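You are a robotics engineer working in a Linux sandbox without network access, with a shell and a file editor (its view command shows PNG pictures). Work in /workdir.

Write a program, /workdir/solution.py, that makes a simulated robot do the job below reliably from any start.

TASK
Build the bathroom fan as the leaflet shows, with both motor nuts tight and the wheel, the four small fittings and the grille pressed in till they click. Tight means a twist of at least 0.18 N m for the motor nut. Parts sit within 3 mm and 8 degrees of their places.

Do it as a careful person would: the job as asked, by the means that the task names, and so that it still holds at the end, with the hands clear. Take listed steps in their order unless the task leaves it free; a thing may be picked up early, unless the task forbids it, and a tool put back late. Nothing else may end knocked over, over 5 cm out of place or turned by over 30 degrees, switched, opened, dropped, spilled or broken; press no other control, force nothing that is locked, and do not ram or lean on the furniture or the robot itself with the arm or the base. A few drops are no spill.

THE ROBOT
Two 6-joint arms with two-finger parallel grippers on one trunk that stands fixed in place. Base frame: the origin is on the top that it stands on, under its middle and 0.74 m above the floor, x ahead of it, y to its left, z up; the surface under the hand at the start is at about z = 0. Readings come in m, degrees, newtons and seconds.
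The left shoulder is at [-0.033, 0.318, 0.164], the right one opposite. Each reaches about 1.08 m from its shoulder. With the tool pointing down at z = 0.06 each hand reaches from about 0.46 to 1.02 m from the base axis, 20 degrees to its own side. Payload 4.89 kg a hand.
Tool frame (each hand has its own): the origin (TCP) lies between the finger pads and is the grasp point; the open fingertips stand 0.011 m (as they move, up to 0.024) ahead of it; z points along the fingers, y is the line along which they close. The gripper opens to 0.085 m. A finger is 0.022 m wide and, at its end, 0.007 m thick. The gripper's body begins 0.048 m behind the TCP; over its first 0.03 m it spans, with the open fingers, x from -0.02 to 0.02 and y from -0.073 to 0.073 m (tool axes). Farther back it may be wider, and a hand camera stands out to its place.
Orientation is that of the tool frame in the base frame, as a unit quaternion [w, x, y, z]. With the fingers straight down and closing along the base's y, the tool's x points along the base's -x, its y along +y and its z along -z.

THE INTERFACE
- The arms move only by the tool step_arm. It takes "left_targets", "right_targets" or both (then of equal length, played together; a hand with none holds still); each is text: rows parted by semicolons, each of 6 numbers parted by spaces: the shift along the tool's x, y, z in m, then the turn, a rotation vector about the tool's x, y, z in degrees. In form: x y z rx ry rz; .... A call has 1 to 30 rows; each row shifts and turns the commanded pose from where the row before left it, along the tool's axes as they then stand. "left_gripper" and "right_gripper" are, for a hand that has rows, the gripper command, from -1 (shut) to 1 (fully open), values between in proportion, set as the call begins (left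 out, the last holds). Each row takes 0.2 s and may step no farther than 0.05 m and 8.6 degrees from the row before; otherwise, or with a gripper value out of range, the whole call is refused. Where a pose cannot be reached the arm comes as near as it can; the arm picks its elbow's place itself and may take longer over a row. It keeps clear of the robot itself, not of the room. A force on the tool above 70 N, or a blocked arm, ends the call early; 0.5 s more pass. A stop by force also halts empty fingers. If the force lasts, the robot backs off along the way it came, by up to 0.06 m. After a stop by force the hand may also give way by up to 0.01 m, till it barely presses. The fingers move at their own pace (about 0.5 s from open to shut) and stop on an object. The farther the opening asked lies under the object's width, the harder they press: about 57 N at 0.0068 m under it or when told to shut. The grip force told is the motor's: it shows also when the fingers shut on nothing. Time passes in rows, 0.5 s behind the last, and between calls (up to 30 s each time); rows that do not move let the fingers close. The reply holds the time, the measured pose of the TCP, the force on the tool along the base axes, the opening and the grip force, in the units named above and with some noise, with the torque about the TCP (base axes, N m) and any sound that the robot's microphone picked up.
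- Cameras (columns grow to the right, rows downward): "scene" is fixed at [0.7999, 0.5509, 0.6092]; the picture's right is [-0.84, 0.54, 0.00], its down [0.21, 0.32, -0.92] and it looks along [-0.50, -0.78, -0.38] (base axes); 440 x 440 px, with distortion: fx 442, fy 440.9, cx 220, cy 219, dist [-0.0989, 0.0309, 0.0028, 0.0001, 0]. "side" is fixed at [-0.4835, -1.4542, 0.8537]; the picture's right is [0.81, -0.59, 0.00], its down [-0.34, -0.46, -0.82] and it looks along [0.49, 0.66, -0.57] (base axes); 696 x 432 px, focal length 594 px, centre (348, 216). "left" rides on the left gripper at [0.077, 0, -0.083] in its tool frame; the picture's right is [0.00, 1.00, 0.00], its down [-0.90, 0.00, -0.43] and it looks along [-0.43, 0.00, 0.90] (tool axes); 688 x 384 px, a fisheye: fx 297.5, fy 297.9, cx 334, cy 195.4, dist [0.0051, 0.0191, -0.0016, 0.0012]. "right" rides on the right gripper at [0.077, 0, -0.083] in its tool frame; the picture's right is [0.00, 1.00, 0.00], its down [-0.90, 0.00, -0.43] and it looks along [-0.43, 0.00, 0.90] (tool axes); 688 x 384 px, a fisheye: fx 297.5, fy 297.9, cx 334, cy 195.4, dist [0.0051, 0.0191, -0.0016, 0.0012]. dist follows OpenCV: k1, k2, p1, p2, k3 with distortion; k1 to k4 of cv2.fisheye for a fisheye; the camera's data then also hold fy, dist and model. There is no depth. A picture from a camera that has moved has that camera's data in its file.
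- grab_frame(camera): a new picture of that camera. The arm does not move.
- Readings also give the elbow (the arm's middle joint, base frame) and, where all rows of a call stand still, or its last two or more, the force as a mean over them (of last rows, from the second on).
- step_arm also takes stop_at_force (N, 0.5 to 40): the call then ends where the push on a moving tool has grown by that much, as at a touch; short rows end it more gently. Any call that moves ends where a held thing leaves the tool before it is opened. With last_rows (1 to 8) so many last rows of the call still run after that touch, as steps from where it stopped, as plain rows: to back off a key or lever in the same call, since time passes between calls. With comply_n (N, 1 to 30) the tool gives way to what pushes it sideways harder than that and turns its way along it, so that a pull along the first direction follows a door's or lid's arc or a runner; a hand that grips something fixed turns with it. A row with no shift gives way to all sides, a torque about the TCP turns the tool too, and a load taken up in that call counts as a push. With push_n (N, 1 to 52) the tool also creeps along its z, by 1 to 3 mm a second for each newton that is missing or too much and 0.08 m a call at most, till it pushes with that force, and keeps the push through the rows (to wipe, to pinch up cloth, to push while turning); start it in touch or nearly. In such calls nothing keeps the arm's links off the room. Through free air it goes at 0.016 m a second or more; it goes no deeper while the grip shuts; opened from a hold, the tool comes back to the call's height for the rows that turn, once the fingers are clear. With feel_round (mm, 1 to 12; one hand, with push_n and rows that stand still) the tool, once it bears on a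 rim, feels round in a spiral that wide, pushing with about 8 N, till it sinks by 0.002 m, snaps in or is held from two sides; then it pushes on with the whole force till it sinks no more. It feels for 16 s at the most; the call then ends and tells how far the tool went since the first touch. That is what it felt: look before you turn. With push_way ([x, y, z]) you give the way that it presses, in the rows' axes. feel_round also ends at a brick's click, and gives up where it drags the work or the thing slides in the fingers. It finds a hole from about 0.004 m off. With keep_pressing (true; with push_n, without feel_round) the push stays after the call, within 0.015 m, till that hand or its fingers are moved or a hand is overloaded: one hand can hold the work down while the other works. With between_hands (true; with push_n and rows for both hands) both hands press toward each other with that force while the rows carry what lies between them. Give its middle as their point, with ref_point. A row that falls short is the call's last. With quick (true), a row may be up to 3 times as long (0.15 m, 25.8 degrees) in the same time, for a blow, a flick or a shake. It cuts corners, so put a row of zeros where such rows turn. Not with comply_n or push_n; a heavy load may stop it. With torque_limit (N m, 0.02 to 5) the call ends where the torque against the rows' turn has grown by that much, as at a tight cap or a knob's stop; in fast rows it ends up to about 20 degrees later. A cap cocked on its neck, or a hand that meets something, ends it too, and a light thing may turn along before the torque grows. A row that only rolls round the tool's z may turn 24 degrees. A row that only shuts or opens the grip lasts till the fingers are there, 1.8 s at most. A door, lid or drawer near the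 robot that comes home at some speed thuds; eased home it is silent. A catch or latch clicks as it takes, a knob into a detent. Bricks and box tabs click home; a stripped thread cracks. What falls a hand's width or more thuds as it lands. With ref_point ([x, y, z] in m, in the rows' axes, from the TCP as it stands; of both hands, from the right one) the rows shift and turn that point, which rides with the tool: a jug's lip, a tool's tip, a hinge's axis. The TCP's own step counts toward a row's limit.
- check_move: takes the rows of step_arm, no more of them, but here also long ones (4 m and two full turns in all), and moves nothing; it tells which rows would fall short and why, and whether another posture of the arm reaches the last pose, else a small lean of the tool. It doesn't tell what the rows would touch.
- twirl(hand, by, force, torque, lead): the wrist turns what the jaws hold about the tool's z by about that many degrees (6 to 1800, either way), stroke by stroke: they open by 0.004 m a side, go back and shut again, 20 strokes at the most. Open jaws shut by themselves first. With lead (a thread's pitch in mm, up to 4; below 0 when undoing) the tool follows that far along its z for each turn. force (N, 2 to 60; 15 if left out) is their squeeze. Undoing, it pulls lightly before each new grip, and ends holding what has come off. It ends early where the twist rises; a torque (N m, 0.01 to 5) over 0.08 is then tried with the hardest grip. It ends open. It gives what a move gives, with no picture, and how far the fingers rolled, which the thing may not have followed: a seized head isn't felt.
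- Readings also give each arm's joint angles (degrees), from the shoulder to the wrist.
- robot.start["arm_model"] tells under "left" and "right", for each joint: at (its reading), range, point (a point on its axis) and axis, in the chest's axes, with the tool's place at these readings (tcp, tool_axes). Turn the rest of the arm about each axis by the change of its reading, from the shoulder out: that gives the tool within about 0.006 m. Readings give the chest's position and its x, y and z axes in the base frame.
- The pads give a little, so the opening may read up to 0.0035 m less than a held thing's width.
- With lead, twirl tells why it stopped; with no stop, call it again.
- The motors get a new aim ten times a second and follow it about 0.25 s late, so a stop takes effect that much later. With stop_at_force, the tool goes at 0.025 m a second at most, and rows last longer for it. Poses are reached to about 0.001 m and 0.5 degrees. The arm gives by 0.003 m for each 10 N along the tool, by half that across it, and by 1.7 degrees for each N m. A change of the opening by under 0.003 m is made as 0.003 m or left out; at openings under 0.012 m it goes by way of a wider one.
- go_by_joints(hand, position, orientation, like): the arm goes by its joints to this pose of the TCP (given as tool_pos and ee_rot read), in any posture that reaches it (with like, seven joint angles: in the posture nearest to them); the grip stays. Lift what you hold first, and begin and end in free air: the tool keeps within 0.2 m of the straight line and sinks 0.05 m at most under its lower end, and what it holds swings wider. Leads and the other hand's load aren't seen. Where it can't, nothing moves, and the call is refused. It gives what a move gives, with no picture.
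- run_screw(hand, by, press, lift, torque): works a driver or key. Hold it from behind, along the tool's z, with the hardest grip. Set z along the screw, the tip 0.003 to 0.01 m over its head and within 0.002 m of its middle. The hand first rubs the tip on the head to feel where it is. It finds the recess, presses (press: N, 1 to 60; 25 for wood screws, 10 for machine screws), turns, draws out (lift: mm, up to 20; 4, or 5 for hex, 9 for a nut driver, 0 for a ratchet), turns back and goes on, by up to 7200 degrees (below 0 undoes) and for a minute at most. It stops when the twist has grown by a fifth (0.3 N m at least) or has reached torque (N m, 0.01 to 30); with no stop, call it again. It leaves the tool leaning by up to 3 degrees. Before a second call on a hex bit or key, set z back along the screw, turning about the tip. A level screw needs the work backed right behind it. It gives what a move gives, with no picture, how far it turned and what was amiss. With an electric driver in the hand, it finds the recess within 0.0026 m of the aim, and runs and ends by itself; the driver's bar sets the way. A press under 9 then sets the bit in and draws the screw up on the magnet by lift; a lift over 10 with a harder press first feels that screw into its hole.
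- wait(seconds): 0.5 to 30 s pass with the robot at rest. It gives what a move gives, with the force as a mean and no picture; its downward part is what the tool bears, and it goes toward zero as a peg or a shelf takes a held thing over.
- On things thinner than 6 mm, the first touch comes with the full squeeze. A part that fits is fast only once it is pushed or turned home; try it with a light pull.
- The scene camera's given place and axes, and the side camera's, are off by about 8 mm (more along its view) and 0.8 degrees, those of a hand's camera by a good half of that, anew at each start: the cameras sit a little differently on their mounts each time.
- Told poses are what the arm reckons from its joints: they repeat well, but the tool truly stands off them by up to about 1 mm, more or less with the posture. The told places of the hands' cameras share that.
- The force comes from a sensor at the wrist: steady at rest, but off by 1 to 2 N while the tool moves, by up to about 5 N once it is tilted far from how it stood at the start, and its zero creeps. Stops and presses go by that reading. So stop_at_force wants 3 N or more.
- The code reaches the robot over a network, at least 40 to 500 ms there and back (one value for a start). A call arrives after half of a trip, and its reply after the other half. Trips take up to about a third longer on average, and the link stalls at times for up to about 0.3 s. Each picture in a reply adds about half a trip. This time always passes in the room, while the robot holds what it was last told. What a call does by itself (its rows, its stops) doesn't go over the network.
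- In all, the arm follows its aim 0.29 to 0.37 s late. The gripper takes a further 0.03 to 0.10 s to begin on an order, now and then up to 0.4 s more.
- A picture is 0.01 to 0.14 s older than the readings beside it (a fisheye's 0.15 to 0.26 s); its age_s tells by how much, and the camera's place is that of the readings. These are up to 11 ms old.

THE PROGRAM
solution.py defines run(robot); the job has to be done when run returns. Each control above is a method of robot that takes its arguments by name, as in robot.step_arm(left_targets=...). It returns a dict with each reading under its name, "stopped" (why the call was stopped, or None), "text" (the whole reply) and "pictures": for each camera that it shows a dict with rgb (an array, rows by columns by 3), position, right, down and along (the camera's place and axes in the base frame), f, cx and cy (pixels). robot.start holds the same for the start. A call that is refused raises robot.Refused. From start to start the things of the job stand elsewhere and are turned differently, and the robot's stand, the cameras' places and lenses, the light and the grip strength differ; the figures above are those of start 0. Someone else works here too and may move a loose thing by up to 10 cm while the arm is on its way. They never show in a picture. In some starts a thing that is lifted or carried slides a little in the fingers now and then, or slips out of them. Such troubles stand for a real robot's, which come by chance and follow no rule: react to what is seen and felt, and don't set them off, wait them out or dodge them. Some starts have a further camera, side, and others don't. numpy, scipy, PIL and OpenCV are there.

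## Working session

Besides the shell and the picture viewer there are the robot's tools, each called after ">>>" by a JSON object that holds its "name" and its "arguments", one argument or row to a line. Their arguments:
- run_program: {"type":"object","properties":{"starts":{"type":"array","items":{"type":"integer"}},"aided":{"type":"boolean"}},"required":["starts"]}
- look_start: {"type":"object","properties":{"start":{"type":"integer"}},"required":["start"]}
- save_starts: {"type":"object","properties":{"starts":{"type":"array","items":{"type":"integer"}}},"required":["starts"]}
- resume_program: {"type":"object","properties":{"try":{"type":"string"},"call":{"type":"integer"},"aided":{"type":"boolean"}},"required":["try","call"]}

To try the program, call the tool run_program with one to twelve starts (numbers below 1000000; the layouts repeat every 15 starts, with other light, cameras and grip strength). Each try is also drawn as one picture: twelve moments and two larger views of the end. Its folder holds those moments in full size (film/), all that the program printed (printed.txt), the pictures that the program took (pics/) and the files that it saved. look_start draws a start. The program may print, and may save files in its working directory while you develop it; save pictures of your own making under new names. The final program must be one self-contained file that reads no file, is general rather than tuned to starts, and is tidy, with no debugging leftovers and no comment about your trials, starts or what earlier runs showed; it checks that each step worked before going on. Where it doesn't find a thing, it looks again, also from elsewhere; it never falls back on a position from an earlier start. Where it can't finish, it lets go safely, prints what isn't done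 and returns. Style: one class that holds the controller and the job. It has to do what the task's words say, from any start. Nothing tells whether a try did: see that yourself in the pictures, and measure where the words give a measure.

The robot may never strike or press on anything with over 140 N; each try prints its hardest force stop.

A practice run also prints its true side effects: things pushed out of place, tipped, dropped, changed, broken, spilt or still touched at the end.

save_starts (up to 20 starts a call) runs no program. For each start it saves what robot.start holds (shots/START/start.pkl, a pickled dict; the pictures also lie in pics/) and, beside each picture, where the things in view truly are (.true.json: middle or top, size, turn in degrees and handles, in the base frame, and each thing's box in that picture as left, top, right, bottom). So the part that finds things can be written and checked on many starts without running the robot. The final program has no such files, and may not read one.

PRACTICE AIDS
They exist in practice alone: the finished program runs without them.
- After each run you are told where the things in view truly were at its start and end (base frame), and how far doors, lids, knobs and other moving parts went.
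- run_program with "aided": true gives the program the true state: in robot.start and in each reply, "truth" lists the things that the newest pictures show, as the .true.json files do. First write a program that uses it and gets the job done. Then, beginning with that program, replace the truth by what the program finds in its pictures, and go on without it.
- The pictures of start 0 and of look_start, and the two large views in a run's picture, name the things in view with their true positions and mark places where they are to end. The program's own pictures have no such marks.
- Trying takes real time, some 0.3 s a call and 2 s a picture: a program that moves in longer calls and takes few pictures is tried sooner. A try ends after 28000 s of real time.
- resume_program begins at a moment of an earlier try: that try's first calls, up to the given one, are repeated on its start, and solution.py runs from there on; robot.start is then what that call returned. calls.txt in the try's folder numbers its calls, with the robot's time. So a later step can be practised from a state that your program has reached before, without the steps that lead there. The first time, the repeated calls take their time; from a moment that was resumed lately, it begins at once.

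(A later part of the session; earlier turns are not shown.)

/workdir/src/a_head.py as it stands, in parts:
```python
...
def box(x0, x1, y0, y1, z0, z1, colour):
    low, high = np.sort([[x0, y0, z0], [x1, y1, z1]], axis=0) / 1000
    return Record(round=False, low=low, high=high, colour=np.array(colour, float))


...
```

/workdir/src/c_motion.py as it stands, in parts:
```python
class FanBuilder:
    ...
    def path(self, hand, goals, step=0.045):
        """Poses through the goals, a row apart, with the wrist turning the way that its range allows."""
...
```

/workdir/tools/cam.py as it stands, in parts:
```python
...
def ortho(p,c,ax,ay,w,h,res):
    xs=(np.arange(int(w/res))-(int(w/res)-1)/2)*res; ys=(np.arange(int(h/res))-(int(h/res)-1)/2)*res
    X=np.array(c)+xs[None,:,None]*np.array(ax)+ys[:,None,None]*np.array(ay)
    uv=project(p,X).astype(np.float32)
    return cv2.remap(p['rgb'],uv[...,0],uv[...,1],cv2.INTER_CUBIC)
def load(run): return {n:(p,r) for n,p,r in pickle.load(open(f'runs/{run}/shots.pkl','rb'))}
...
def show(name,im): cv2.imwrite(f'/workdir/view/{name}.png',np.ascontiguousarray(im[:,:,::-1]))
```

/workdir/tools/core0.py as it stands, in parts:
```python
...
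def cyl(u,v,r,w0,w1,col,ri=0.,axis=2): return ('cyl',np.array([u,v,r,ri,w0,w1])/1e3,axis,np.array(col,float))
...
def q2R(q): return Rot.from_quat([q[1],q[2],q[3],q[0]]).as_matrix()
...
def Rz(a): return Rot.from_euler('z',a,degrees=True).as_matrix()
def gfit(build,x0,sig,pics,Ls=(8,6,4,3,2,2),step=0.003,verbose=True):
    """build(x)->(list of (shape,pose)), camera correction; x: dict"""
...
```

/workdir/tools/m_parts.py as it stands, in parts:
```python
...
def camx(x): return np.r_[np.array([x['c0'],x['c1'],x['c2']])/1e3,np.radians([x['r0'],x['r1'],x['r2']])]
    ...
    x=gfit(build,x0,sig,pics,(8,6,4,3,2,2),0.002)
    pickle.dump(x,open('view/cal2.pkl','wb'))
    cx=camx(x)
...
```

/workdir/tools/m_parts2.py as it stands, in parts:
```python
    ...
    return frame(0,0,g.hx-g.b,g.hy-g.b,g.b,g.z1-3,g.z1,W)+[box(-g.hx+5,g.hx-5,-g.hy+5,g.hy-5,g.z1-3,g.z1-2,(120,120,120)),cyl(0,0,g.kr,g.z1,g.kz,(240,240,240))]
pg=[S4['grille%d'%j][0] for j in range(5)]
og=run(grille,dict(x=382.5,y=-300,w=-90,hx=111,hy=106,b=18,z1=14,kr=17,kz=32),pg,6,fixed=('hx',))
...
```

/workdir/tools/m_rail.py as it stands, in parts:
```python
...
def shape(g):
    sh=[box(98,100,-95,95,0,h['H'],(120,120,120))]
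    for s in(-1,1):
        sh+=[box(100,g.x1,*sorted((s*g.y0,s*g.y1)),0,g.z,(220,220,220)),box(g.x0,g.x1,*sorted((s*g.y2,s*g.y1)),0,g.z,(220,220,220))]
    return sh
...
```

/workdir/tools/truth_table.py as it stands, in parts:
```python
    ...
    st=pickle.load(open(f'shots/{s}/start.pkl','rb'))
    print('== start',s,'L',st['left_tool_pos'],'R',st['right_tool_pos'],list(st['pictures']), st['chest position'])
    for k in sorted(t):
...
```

View /workdir/view/a.png

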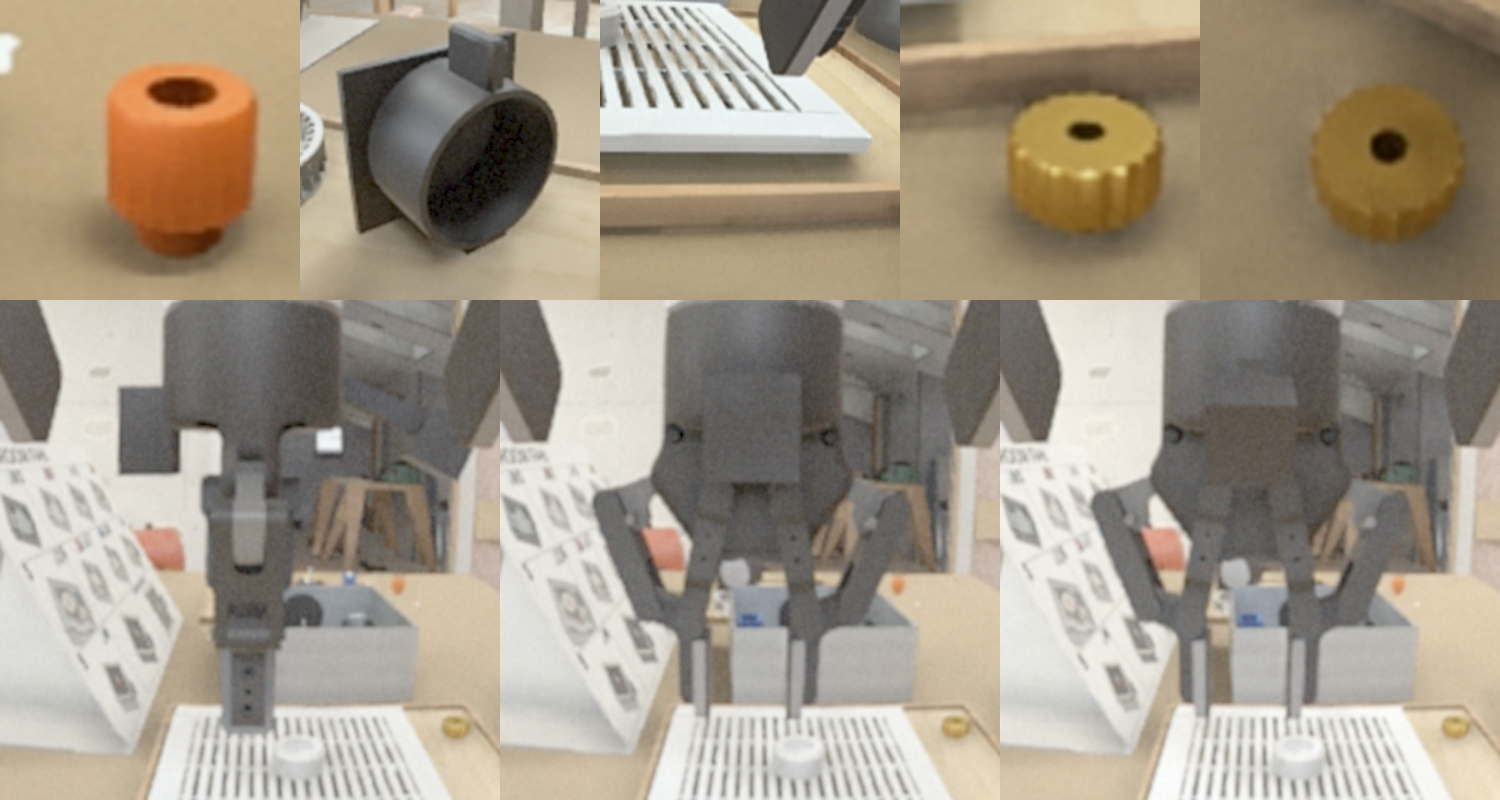

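```bash
cd /workdir; cat > tools/m_grip.py <<'E'
import sys; sys.path.insert(0,'tools')
from m_parts import *
S=list(load('006_start0').values())
c=pickle.load(open('view/cal2.pkl','rb'));cx=camx(c)
def oh(p,t,ax,ay,w,h,res,gam=0.5,st=10):
    im=ortho(p,t,ax,ay,w,h,res);im=(255*(im/255.)**gam).astype(np.uint8)
    for g in range(-200,201,st):
        u=int(round(g/1e3/res+im.shape[1]/2-.5));v=int(round(g/1e3/res+im.shape[0]/2-.5))
        if 0<=u<im.shape[1]: im[::5,u]=(255,0,0);cv2.putText(im,str(g),(u,10),0,.3,(255,255,0))
        if 0<=v<im.shape[0]: im[v,::5]=(255,0,0);cv2.putText(im,str(g-60),(0,v),0,.3,(255,255,0))
    return im
ims=[]
for k,ax in((6,0),(7,1)):
    p,r=S[k];R=q2R(r['right_ee_rot']);t=np.array(r['right_tool_pos'])
    ims.append(oh(p,t-0.06*R[:,2],R[:,ax],R[:,2],.24,.2,.0004,st=20))
show('a',np.hstack(ims))
def run(shape,x0,pics,z,Ls=(6,4,3,2,2),fixed=(),step=0.0015):
    b=lambda x:([(shape(type('o',(),x)),(Rz(x.get('w',0)),np.array([x['x'],x['y'],z])/1e3))],cx)
    gfit(b,x0,{k:2 for k in x0 if k not in fixed},pics,Ls,step)
O=(230,105,50)
run(lambda g:[cyl(0,0,g.r,g.z0,g.z1,O,g.ri),cyl(0,0,g.rs,0,g.z0,(150,60,30))],dict(x=146.6,y=-971.3,r=12,z0=8,z1=28,ri=5.5,rs=8),[S[0][0],S[1][0]]+[S4['gland%d'%j][0] for j in range(3)],0)
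run(lambda g:[cyl(0,0,g.r,0,g.z1,(170,120,30)),cyl(0,0,g.ri,0,g.z1+.05,(20,20,20))],dict(x=264.5,y=-130.3,r=13,z1=15,ri=3),[S[4][0],S[5][0]],0)
run(lambda g:[box(-g.hx,g.hx,-g.hy,g.hy,g.z0,g.z1,(220,220,220))],dict(x=382.3,y=-300.3,w=-90,hx=111,hy=106,z0=8,z1=13.5),[S[3][0]]+[S4['grille%d'%j][0] for j in range(5)],6,step=.004)
E
python3 tools/m_grip.py
```

```text
Traceback (most recent call last):
  File "/workdir/tools/m_grip.py", line 14, in <module>
    p,r=S[k];R=q2R(r['right_ee_rot']);t=np.array(r['right_tool_pos'])
                   ~^^^^^^^^^^^^^^^^
KeyError: 'right_ee_rot'
```

View /workdir/view/a.png

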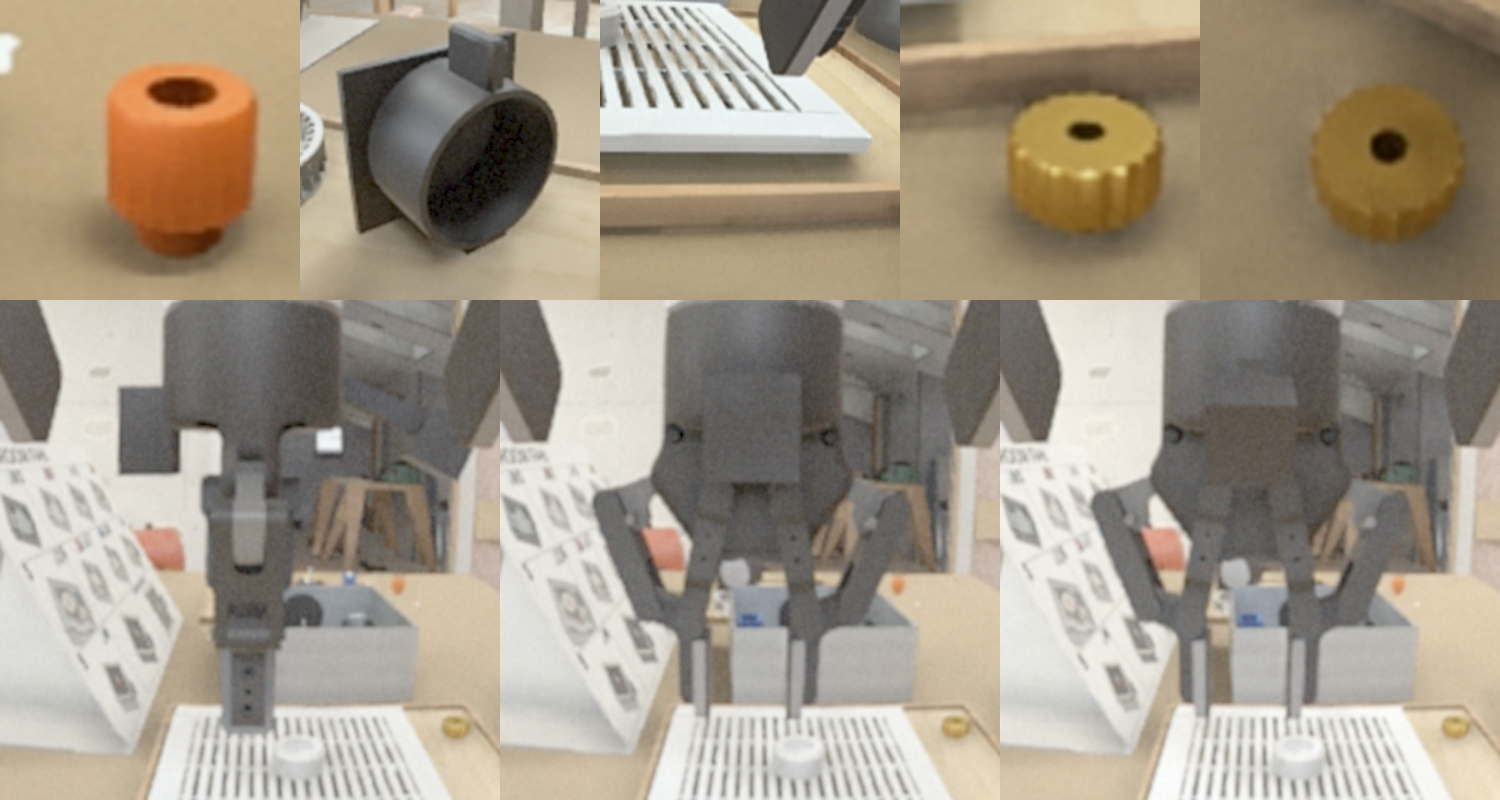

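```bash
cd /workdir && ls -la . src dev tools runs && cat build.py && cat src/*.py
```

```text
.:
total 60
drwxr-xr-x 10 agent agent  4096 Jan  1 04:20 .
drwxr-xr-x 22 root  root   4096 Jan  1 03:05 ..
-rw-r--r--  1 agent agent   345 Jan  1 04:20 build.py
drwxr-xr-x  2 agent agent  4096 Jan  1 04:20 dev
drwxr-xr-x  2 agent agent  4096 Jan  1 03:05 pics
drwxr-xr-x  7 agent agent  4096 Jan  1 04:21 runs
drwxr-xr-x 17 agent agent  4096 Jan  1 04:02 shots
-rw-r--r--  1 agent agent 11966 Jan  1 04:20 solution.py
drwxr-xr-x  2 agent agent  4096 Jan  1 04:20 src
drwxr-xr-x  3 agent agent  4096 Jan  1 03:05 start0
drwxr-xr-x  2 agent agent  4096 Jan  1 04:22 tools
drwxr-xr-x  2 agent agent  4096 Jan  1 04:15 view

dev:
total 16
drwxr-xr-x  2 agent agent 4096 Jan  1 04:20 .
drwxr-xr-x 10 agent agent 4096 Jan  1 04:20 ..
-rw-r--r--  1 agent agent 2059 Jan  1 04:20 base.py
-rw-r--r--  1 agent agent 1253 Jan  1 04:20 e1.py

runs:
total 28
drwxr-xr-x  7 agent agent 4096 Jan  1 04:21 .
drwxr-xr-x 10 agent agent 4096 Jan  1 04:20 ..
drwxr-xr-x  4 agent agent 4096 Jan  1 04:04 002_start0
drwxr-xr-x  4 agent agent 4096 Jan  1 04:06 003_start0
drwxr-xr-x  4 agent agent 4096 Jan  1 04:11 004_start0
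drwxr-xr-x  4 agent agent 4096 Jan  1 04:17 005_start0
drwxr-xr-x  4 agent agent 4096 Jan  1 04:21 006_start0

src:
total 24
drwxr-xr-x  2 agent agent 4096 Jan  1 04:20 .
drwxr-xr-x 10 agent agent 4096 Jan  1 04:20 ..
-rw-r--r--  1 agent agent 2478 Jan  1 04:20 a_head.py
-rw-r--r--  1 agent agent   83 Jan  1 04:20 b_models.py
-rw-r--r--  1 agent agent 6089 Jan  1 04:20 c_motion.py

tools:
total 52
drwxr-xr-x  2 agent agent 4096 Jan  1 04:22 .
drwxr-xr-x 10 agent agent 4096 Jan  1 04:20 ..
-rw-r--r--  1 agent agent 2137 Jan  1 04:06 cam.py
-rw-r--r--  1 agent agent 7925 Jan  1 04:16 core0.py
-rw-r--r--  1 agent agent 2734 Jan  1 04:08 lib0.py
-rw-r--r--  1 agent agent 1597 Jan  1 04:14 m_cal.py
-rw-r--r--  1 agent agent 1549 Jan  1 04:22 m_grip.py
-rw-r--r--  1 agent agent 1931 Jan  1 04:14 m_house.py
-rw-r--r--  1 agent agent 2181 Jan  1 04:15 m_parts.py
-rw-r--r--  1 agent agent 2009 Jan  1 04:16 m_parts2.py
-rw-r--r--  1 agent agent  935 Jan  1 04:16 m_rail.py
-rw-r--r--  1 agent agent  585 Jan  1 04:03 truth_table.py
import sys,glob
s=''.join(open(f).read() for f in sorted(glob.glob('/workdir/src/*.py')))
if len(sys.argv)>1:
    s+='\n\n'+open('/workdir/dev/base.py').read()
    for a in sys.argv[1:]:
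        s+='\n\n'+(open(f'/workdir/dev/{a}.py').read() if '=' not in a else a+'\n')
open('/workdir/solution.py','w').write(s)
compile(s,'solution.py','exec')
"""Builds the bathroom fan in the leaflet's order.

Every thing is a small solid model that is fitted to the edges in the hand cameras' pictures.
The right hand assembles; the left one hands over what lies too near the right arm's foot.
Poses are 4 x 4 matrices in metres and angles are degrees; the models are written in millimetres.
"""
import itertools
from types import SimpleNamespace as Record

import cv2
import numpy as np
from numpy.linalg import inv, norm
from scipy.spatial.transform import Rotation


def shift(x=0.0, y=0.0, z=0.0):
    pose = np.eye(4)
    pose[:3, 3] = x, y, z
    return pose


def turn(x=0.0, y=0.0, z=0.0):
    pose = np.eye(4)
    pose[:3, :3] = cv2.Rodrigues(np.radians([x, y, z], dtype=float))[0]
    return pose


def turn_of(pose):
    return Rotation.from_matrix(pose[:3, :3]).as_rotvec(degrees=True)


def carry(pose, points):
    return np.asarray(points) @ pose[:3, :3].T + pose[:3, 3]


def wrap(angle, period=360):
    return (angle + period / 2) % period - period / 2


def bearing(vector):
    return np.degrees(np.arctan2(vector[1], vector[0]))


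def hanging(point, yaw, lean=0.0):
    """A tool pose with the fingers down. The camera looks toward yaw; a positive lean lifts it."""
    return shift(*point) @ turn(z=yaw) @ turn(y=180 + lean)


def yaw_of(pose):
    return bearing(pose[:3, 1]) - 90


def box(x0, x1, y0, y1, z0, z1, colour):
    low, high = np.sort([[x0, y0, z0], [x1, y1, z1]], axis=0) / 1000
    return Record(round=False, low=low, high=high, colour=np.array(colour, float))


def tube(u, v, radius, w0, w1, colour, bore=0.0, axis=2):
    """A cylinder from w0 to w1 along the given axis; u and v place it on the two axes that follow."""
    order = [(axis + 1) % 3, (axis + 2) % 3, axis]
    back = np.argsort(order)
    low = np.array([u - radius, v - radius, w0])[back] / 1000
    high = np.array([u + radius, v + radius, w1])[back] / 1000
    return Record(round=True, low=low, high=high, colour=np.array(colour, float), order=order, back=back,
                  radius=radius / 1000, bore=bore / 1000, half=(w1 - w0) / 2000)


def frame(x, y, half_x, half_y, wall, z0, z1, colour):
    """Four walls round an opening of the given half sizes."""
    out_x, out_y = half_x + wall, half_y + wall
    return ([box(x + s * half_x, x + s * out_x, y - out_y, y + out_y, z0, z1, colour) for s in (-1, 1)]
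            + [box(x - out_x, x + out_x, y + s * half_y, y + s * out_y, z0, z1, colour) for s in (-1, 1)])


HANDS = ('left', 'right')
WIDEST = 0.085
WRIST_LENGTH, WRIST_OFFSET = 0.242, 0.134
class FanBuilder:
    """The controller of both arms, the vision and the job."""

    def __init__(self, robot):
        self.robot = robot
        self.reading = dict(robot.start)
        self.aim = {hand: self.tool(hand) for hand in HANDS}
        self.arms = {hand: self.read_arm(hand) for hand in HANDS}
        self.mounting = {hand: np.eye(4) for hand in HANDS}
        self.tint = {}
        self.where = {}
        self.fitted = []
        self.held = dict.fromkeys(HANDS)
        self.overviews = []
        self.heard = ''

    # ---- the arms

    def tool(self, hand):
        w, x, y, z = self.reading[hand + '_ee_rot']
        pose = shift(*self.reading[hand + '_tool_pos'])
        pose[:3, :3] = Rotation.from_quat([x, y, z, w]).as_matrix()
        return pose

    def gap(self, hand):
        return self.reading[hand + '_finger_gap']

    def read_arm(self, hand):
        model = self.reading['arm_model'][hand]
        joints = [i for i, axis in enumerate(model['axis']) if norm(axis) > 0.5]
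        chest = np.array(self.reading['chest position'])
        home = shift(*(chest + model['tcp']))
        home[:3, :3] = np.transpose(model['tool_axes'])
        arm = Record(joints=joints, home=home, **{key: np.array(model[key], float)[joints]
                                                  for key in ('at', 'range', 'point', 'axis')})
        arm.point += chest
        arm.foot = arm.point[0, :2]
        arm.sense = np.sign(arm.axis[0, 2])
        return arm

    def forward(self, hand, angles):
        """The tool's pose, and each joint's point and axis, at these joint angles."""
        arm, pose, points, axes = self.arms[hand], np.eye(4), [], []
        for point, axis, change in zip(arm.point, arm.axis, angles - arm.at):
            points.append(carry(pose, point))
            axes.append(pose[:3, :3] @ axis)
            link = turn(*(axis * change))
            link[:3, 3] = point - link[:3, :3] @ point
            pose = pose @ link
        return pose @ arm.home, np.array(points), np.array(axes)

    def posture(self, hand, goal):
        """Joint angles for a tool pose with the elbow up, or None where it is out of the joints' reach."""
        arm = self.arms[hand]
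        wrist = carry(goal, [0, 0, -WRIST_LENGTH])[:2] - arm.foot
        heading = arm.sense * bearing(wrist) - np.degrees(np.arcsin(min(1, WRIST_OFFSET / norm(wrist))))
        angles = np.array([heading, 0, 110, 110, 90, wrap(heading - arm.sense * yaw_of(goal))])
        for _ in range(25):
            pose, points, axes = self.forward(hand, angles)
            miss = np.r_[goal[:3, 3] - pose[:3, 3], np.radians(turn_of(goal @ inv(pose)))]
            if norm(miss) < 1e-3:
                angles[5] = wrap(angles[5])
                inside = (angles > arm.range[:, 0] + 3) & (angles < arm.range[:, 1] - 3)
                return angles if inside.all() and 12 < angles[4] < 168 else None
            rates = np.vstack([np.cross(axes, pose[:3, 3] - points).T, axes.T])
            step = np.degrees(np.linalg.solve(rates.T @ rates + 1e-5 * np.eye(6), rates.T @ miss))
            angles = angles + step * min(1, 25 / np.abs(step).max())
        return None

    def path(self, hand, goals, step=0.045):
        """Poses through the goals, a row apart, with the wrist turning the way that its range allows."""
        arm, start, poses = self.arms[hand], self.aim[hand], []
        angles = np.array(self.reading[hand + '_joint angles'])[arm.joints]
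        for goal in goals:
            yaw, swing = yaw_of(start), wrap(yaw_of(goal) - yaw_of(start))
            ahead = self.posture(hand, goal)
            if ahead is not None:
                rough = arm.sense * (ahead[0] - angles[0] - ahead[5] + angles[5])
                swing, angles = rough + wrap(swing - rough), ahead
            lean = turn(z=-yaw) @ start
            lean[:3, 3] = 0
            bend = turn_of(inv(lean) @ turn(z=-yaw_of(goal)) @ goal)
            way = goal[:3, 3] - start[:3, 3]
            count = int(max(norm(way) / step, (abs(swing) + norm(bend)) / 8.2)) + 1
            poses += [shift(*(start[:3, 3] + s * way)) @ turn(z=yaw + s * swing) @ lean @ turn(*(s * bend))
                      for s in np.arange(1, count + 1) / count]
            start = goal
        return poses

    @staticmethod
    def rows(start, poses):
        steps = [inv(a) @ b for a, b in zip([start] + poses, poses)]
        return '; '.join(' '.join(f'{v:.6f}' for v in [*s[:3, 3], *turn_of(s)]) for s in steps)

    def call(self, control, **arguments):
        reply = getattr(self.robot, control)(**arguments)
        self.reading.update(reply)
        self.heard += reply['text']
        return reply

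    def play(self, hand, poses, opening=None, **options):
        """Runs the poses as rows and returns why the arm stopped early, or None."""
        if opening is not None:
            options[hand + '_gripper'] = float(np.clip(2 * opening / WIDEST - 1, -1, 1))
        for first in range(0, len(poses), 30):
            batch = poses[first:first + 30]
            reply = self.call('step_arm', **{hand + '_targets': self.rows(self.aim[hand], batch)}, **options)
            miss = inv(batch[-1]) @ self.tool(hand)
            astray = reply['stopped'] or 'push_n' in options or norm(miss[:3, 3]) > 0.004 or norm(turn_of(miss)) > 3
            self.aim[hand] = self.tool(hand) if astray else batch[-1]
            if reply['stopped']:
                return reply['stopped']
        return None

    def go(self, hand, *goals, step=0.045, **options):
        return self.play(hand, self.path(hand, goals, step), **options)

    def in_reach(self, hand, goals):
        """Whether the arm can follow the goals from where it is without meeting the robot itself."""
        if any(self.posture(hand, goal) is None for goal in goals):
            return False
        poses = self.path(hand, goals)
        poses = poses[::-1][::len(poses) // 30 + 1][::-1]
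        reply = self.robot.check_move(**{hand + '_targets': self.rows(self.aim[hand], poses)})
        return 'fall short' not in reply['text']
```

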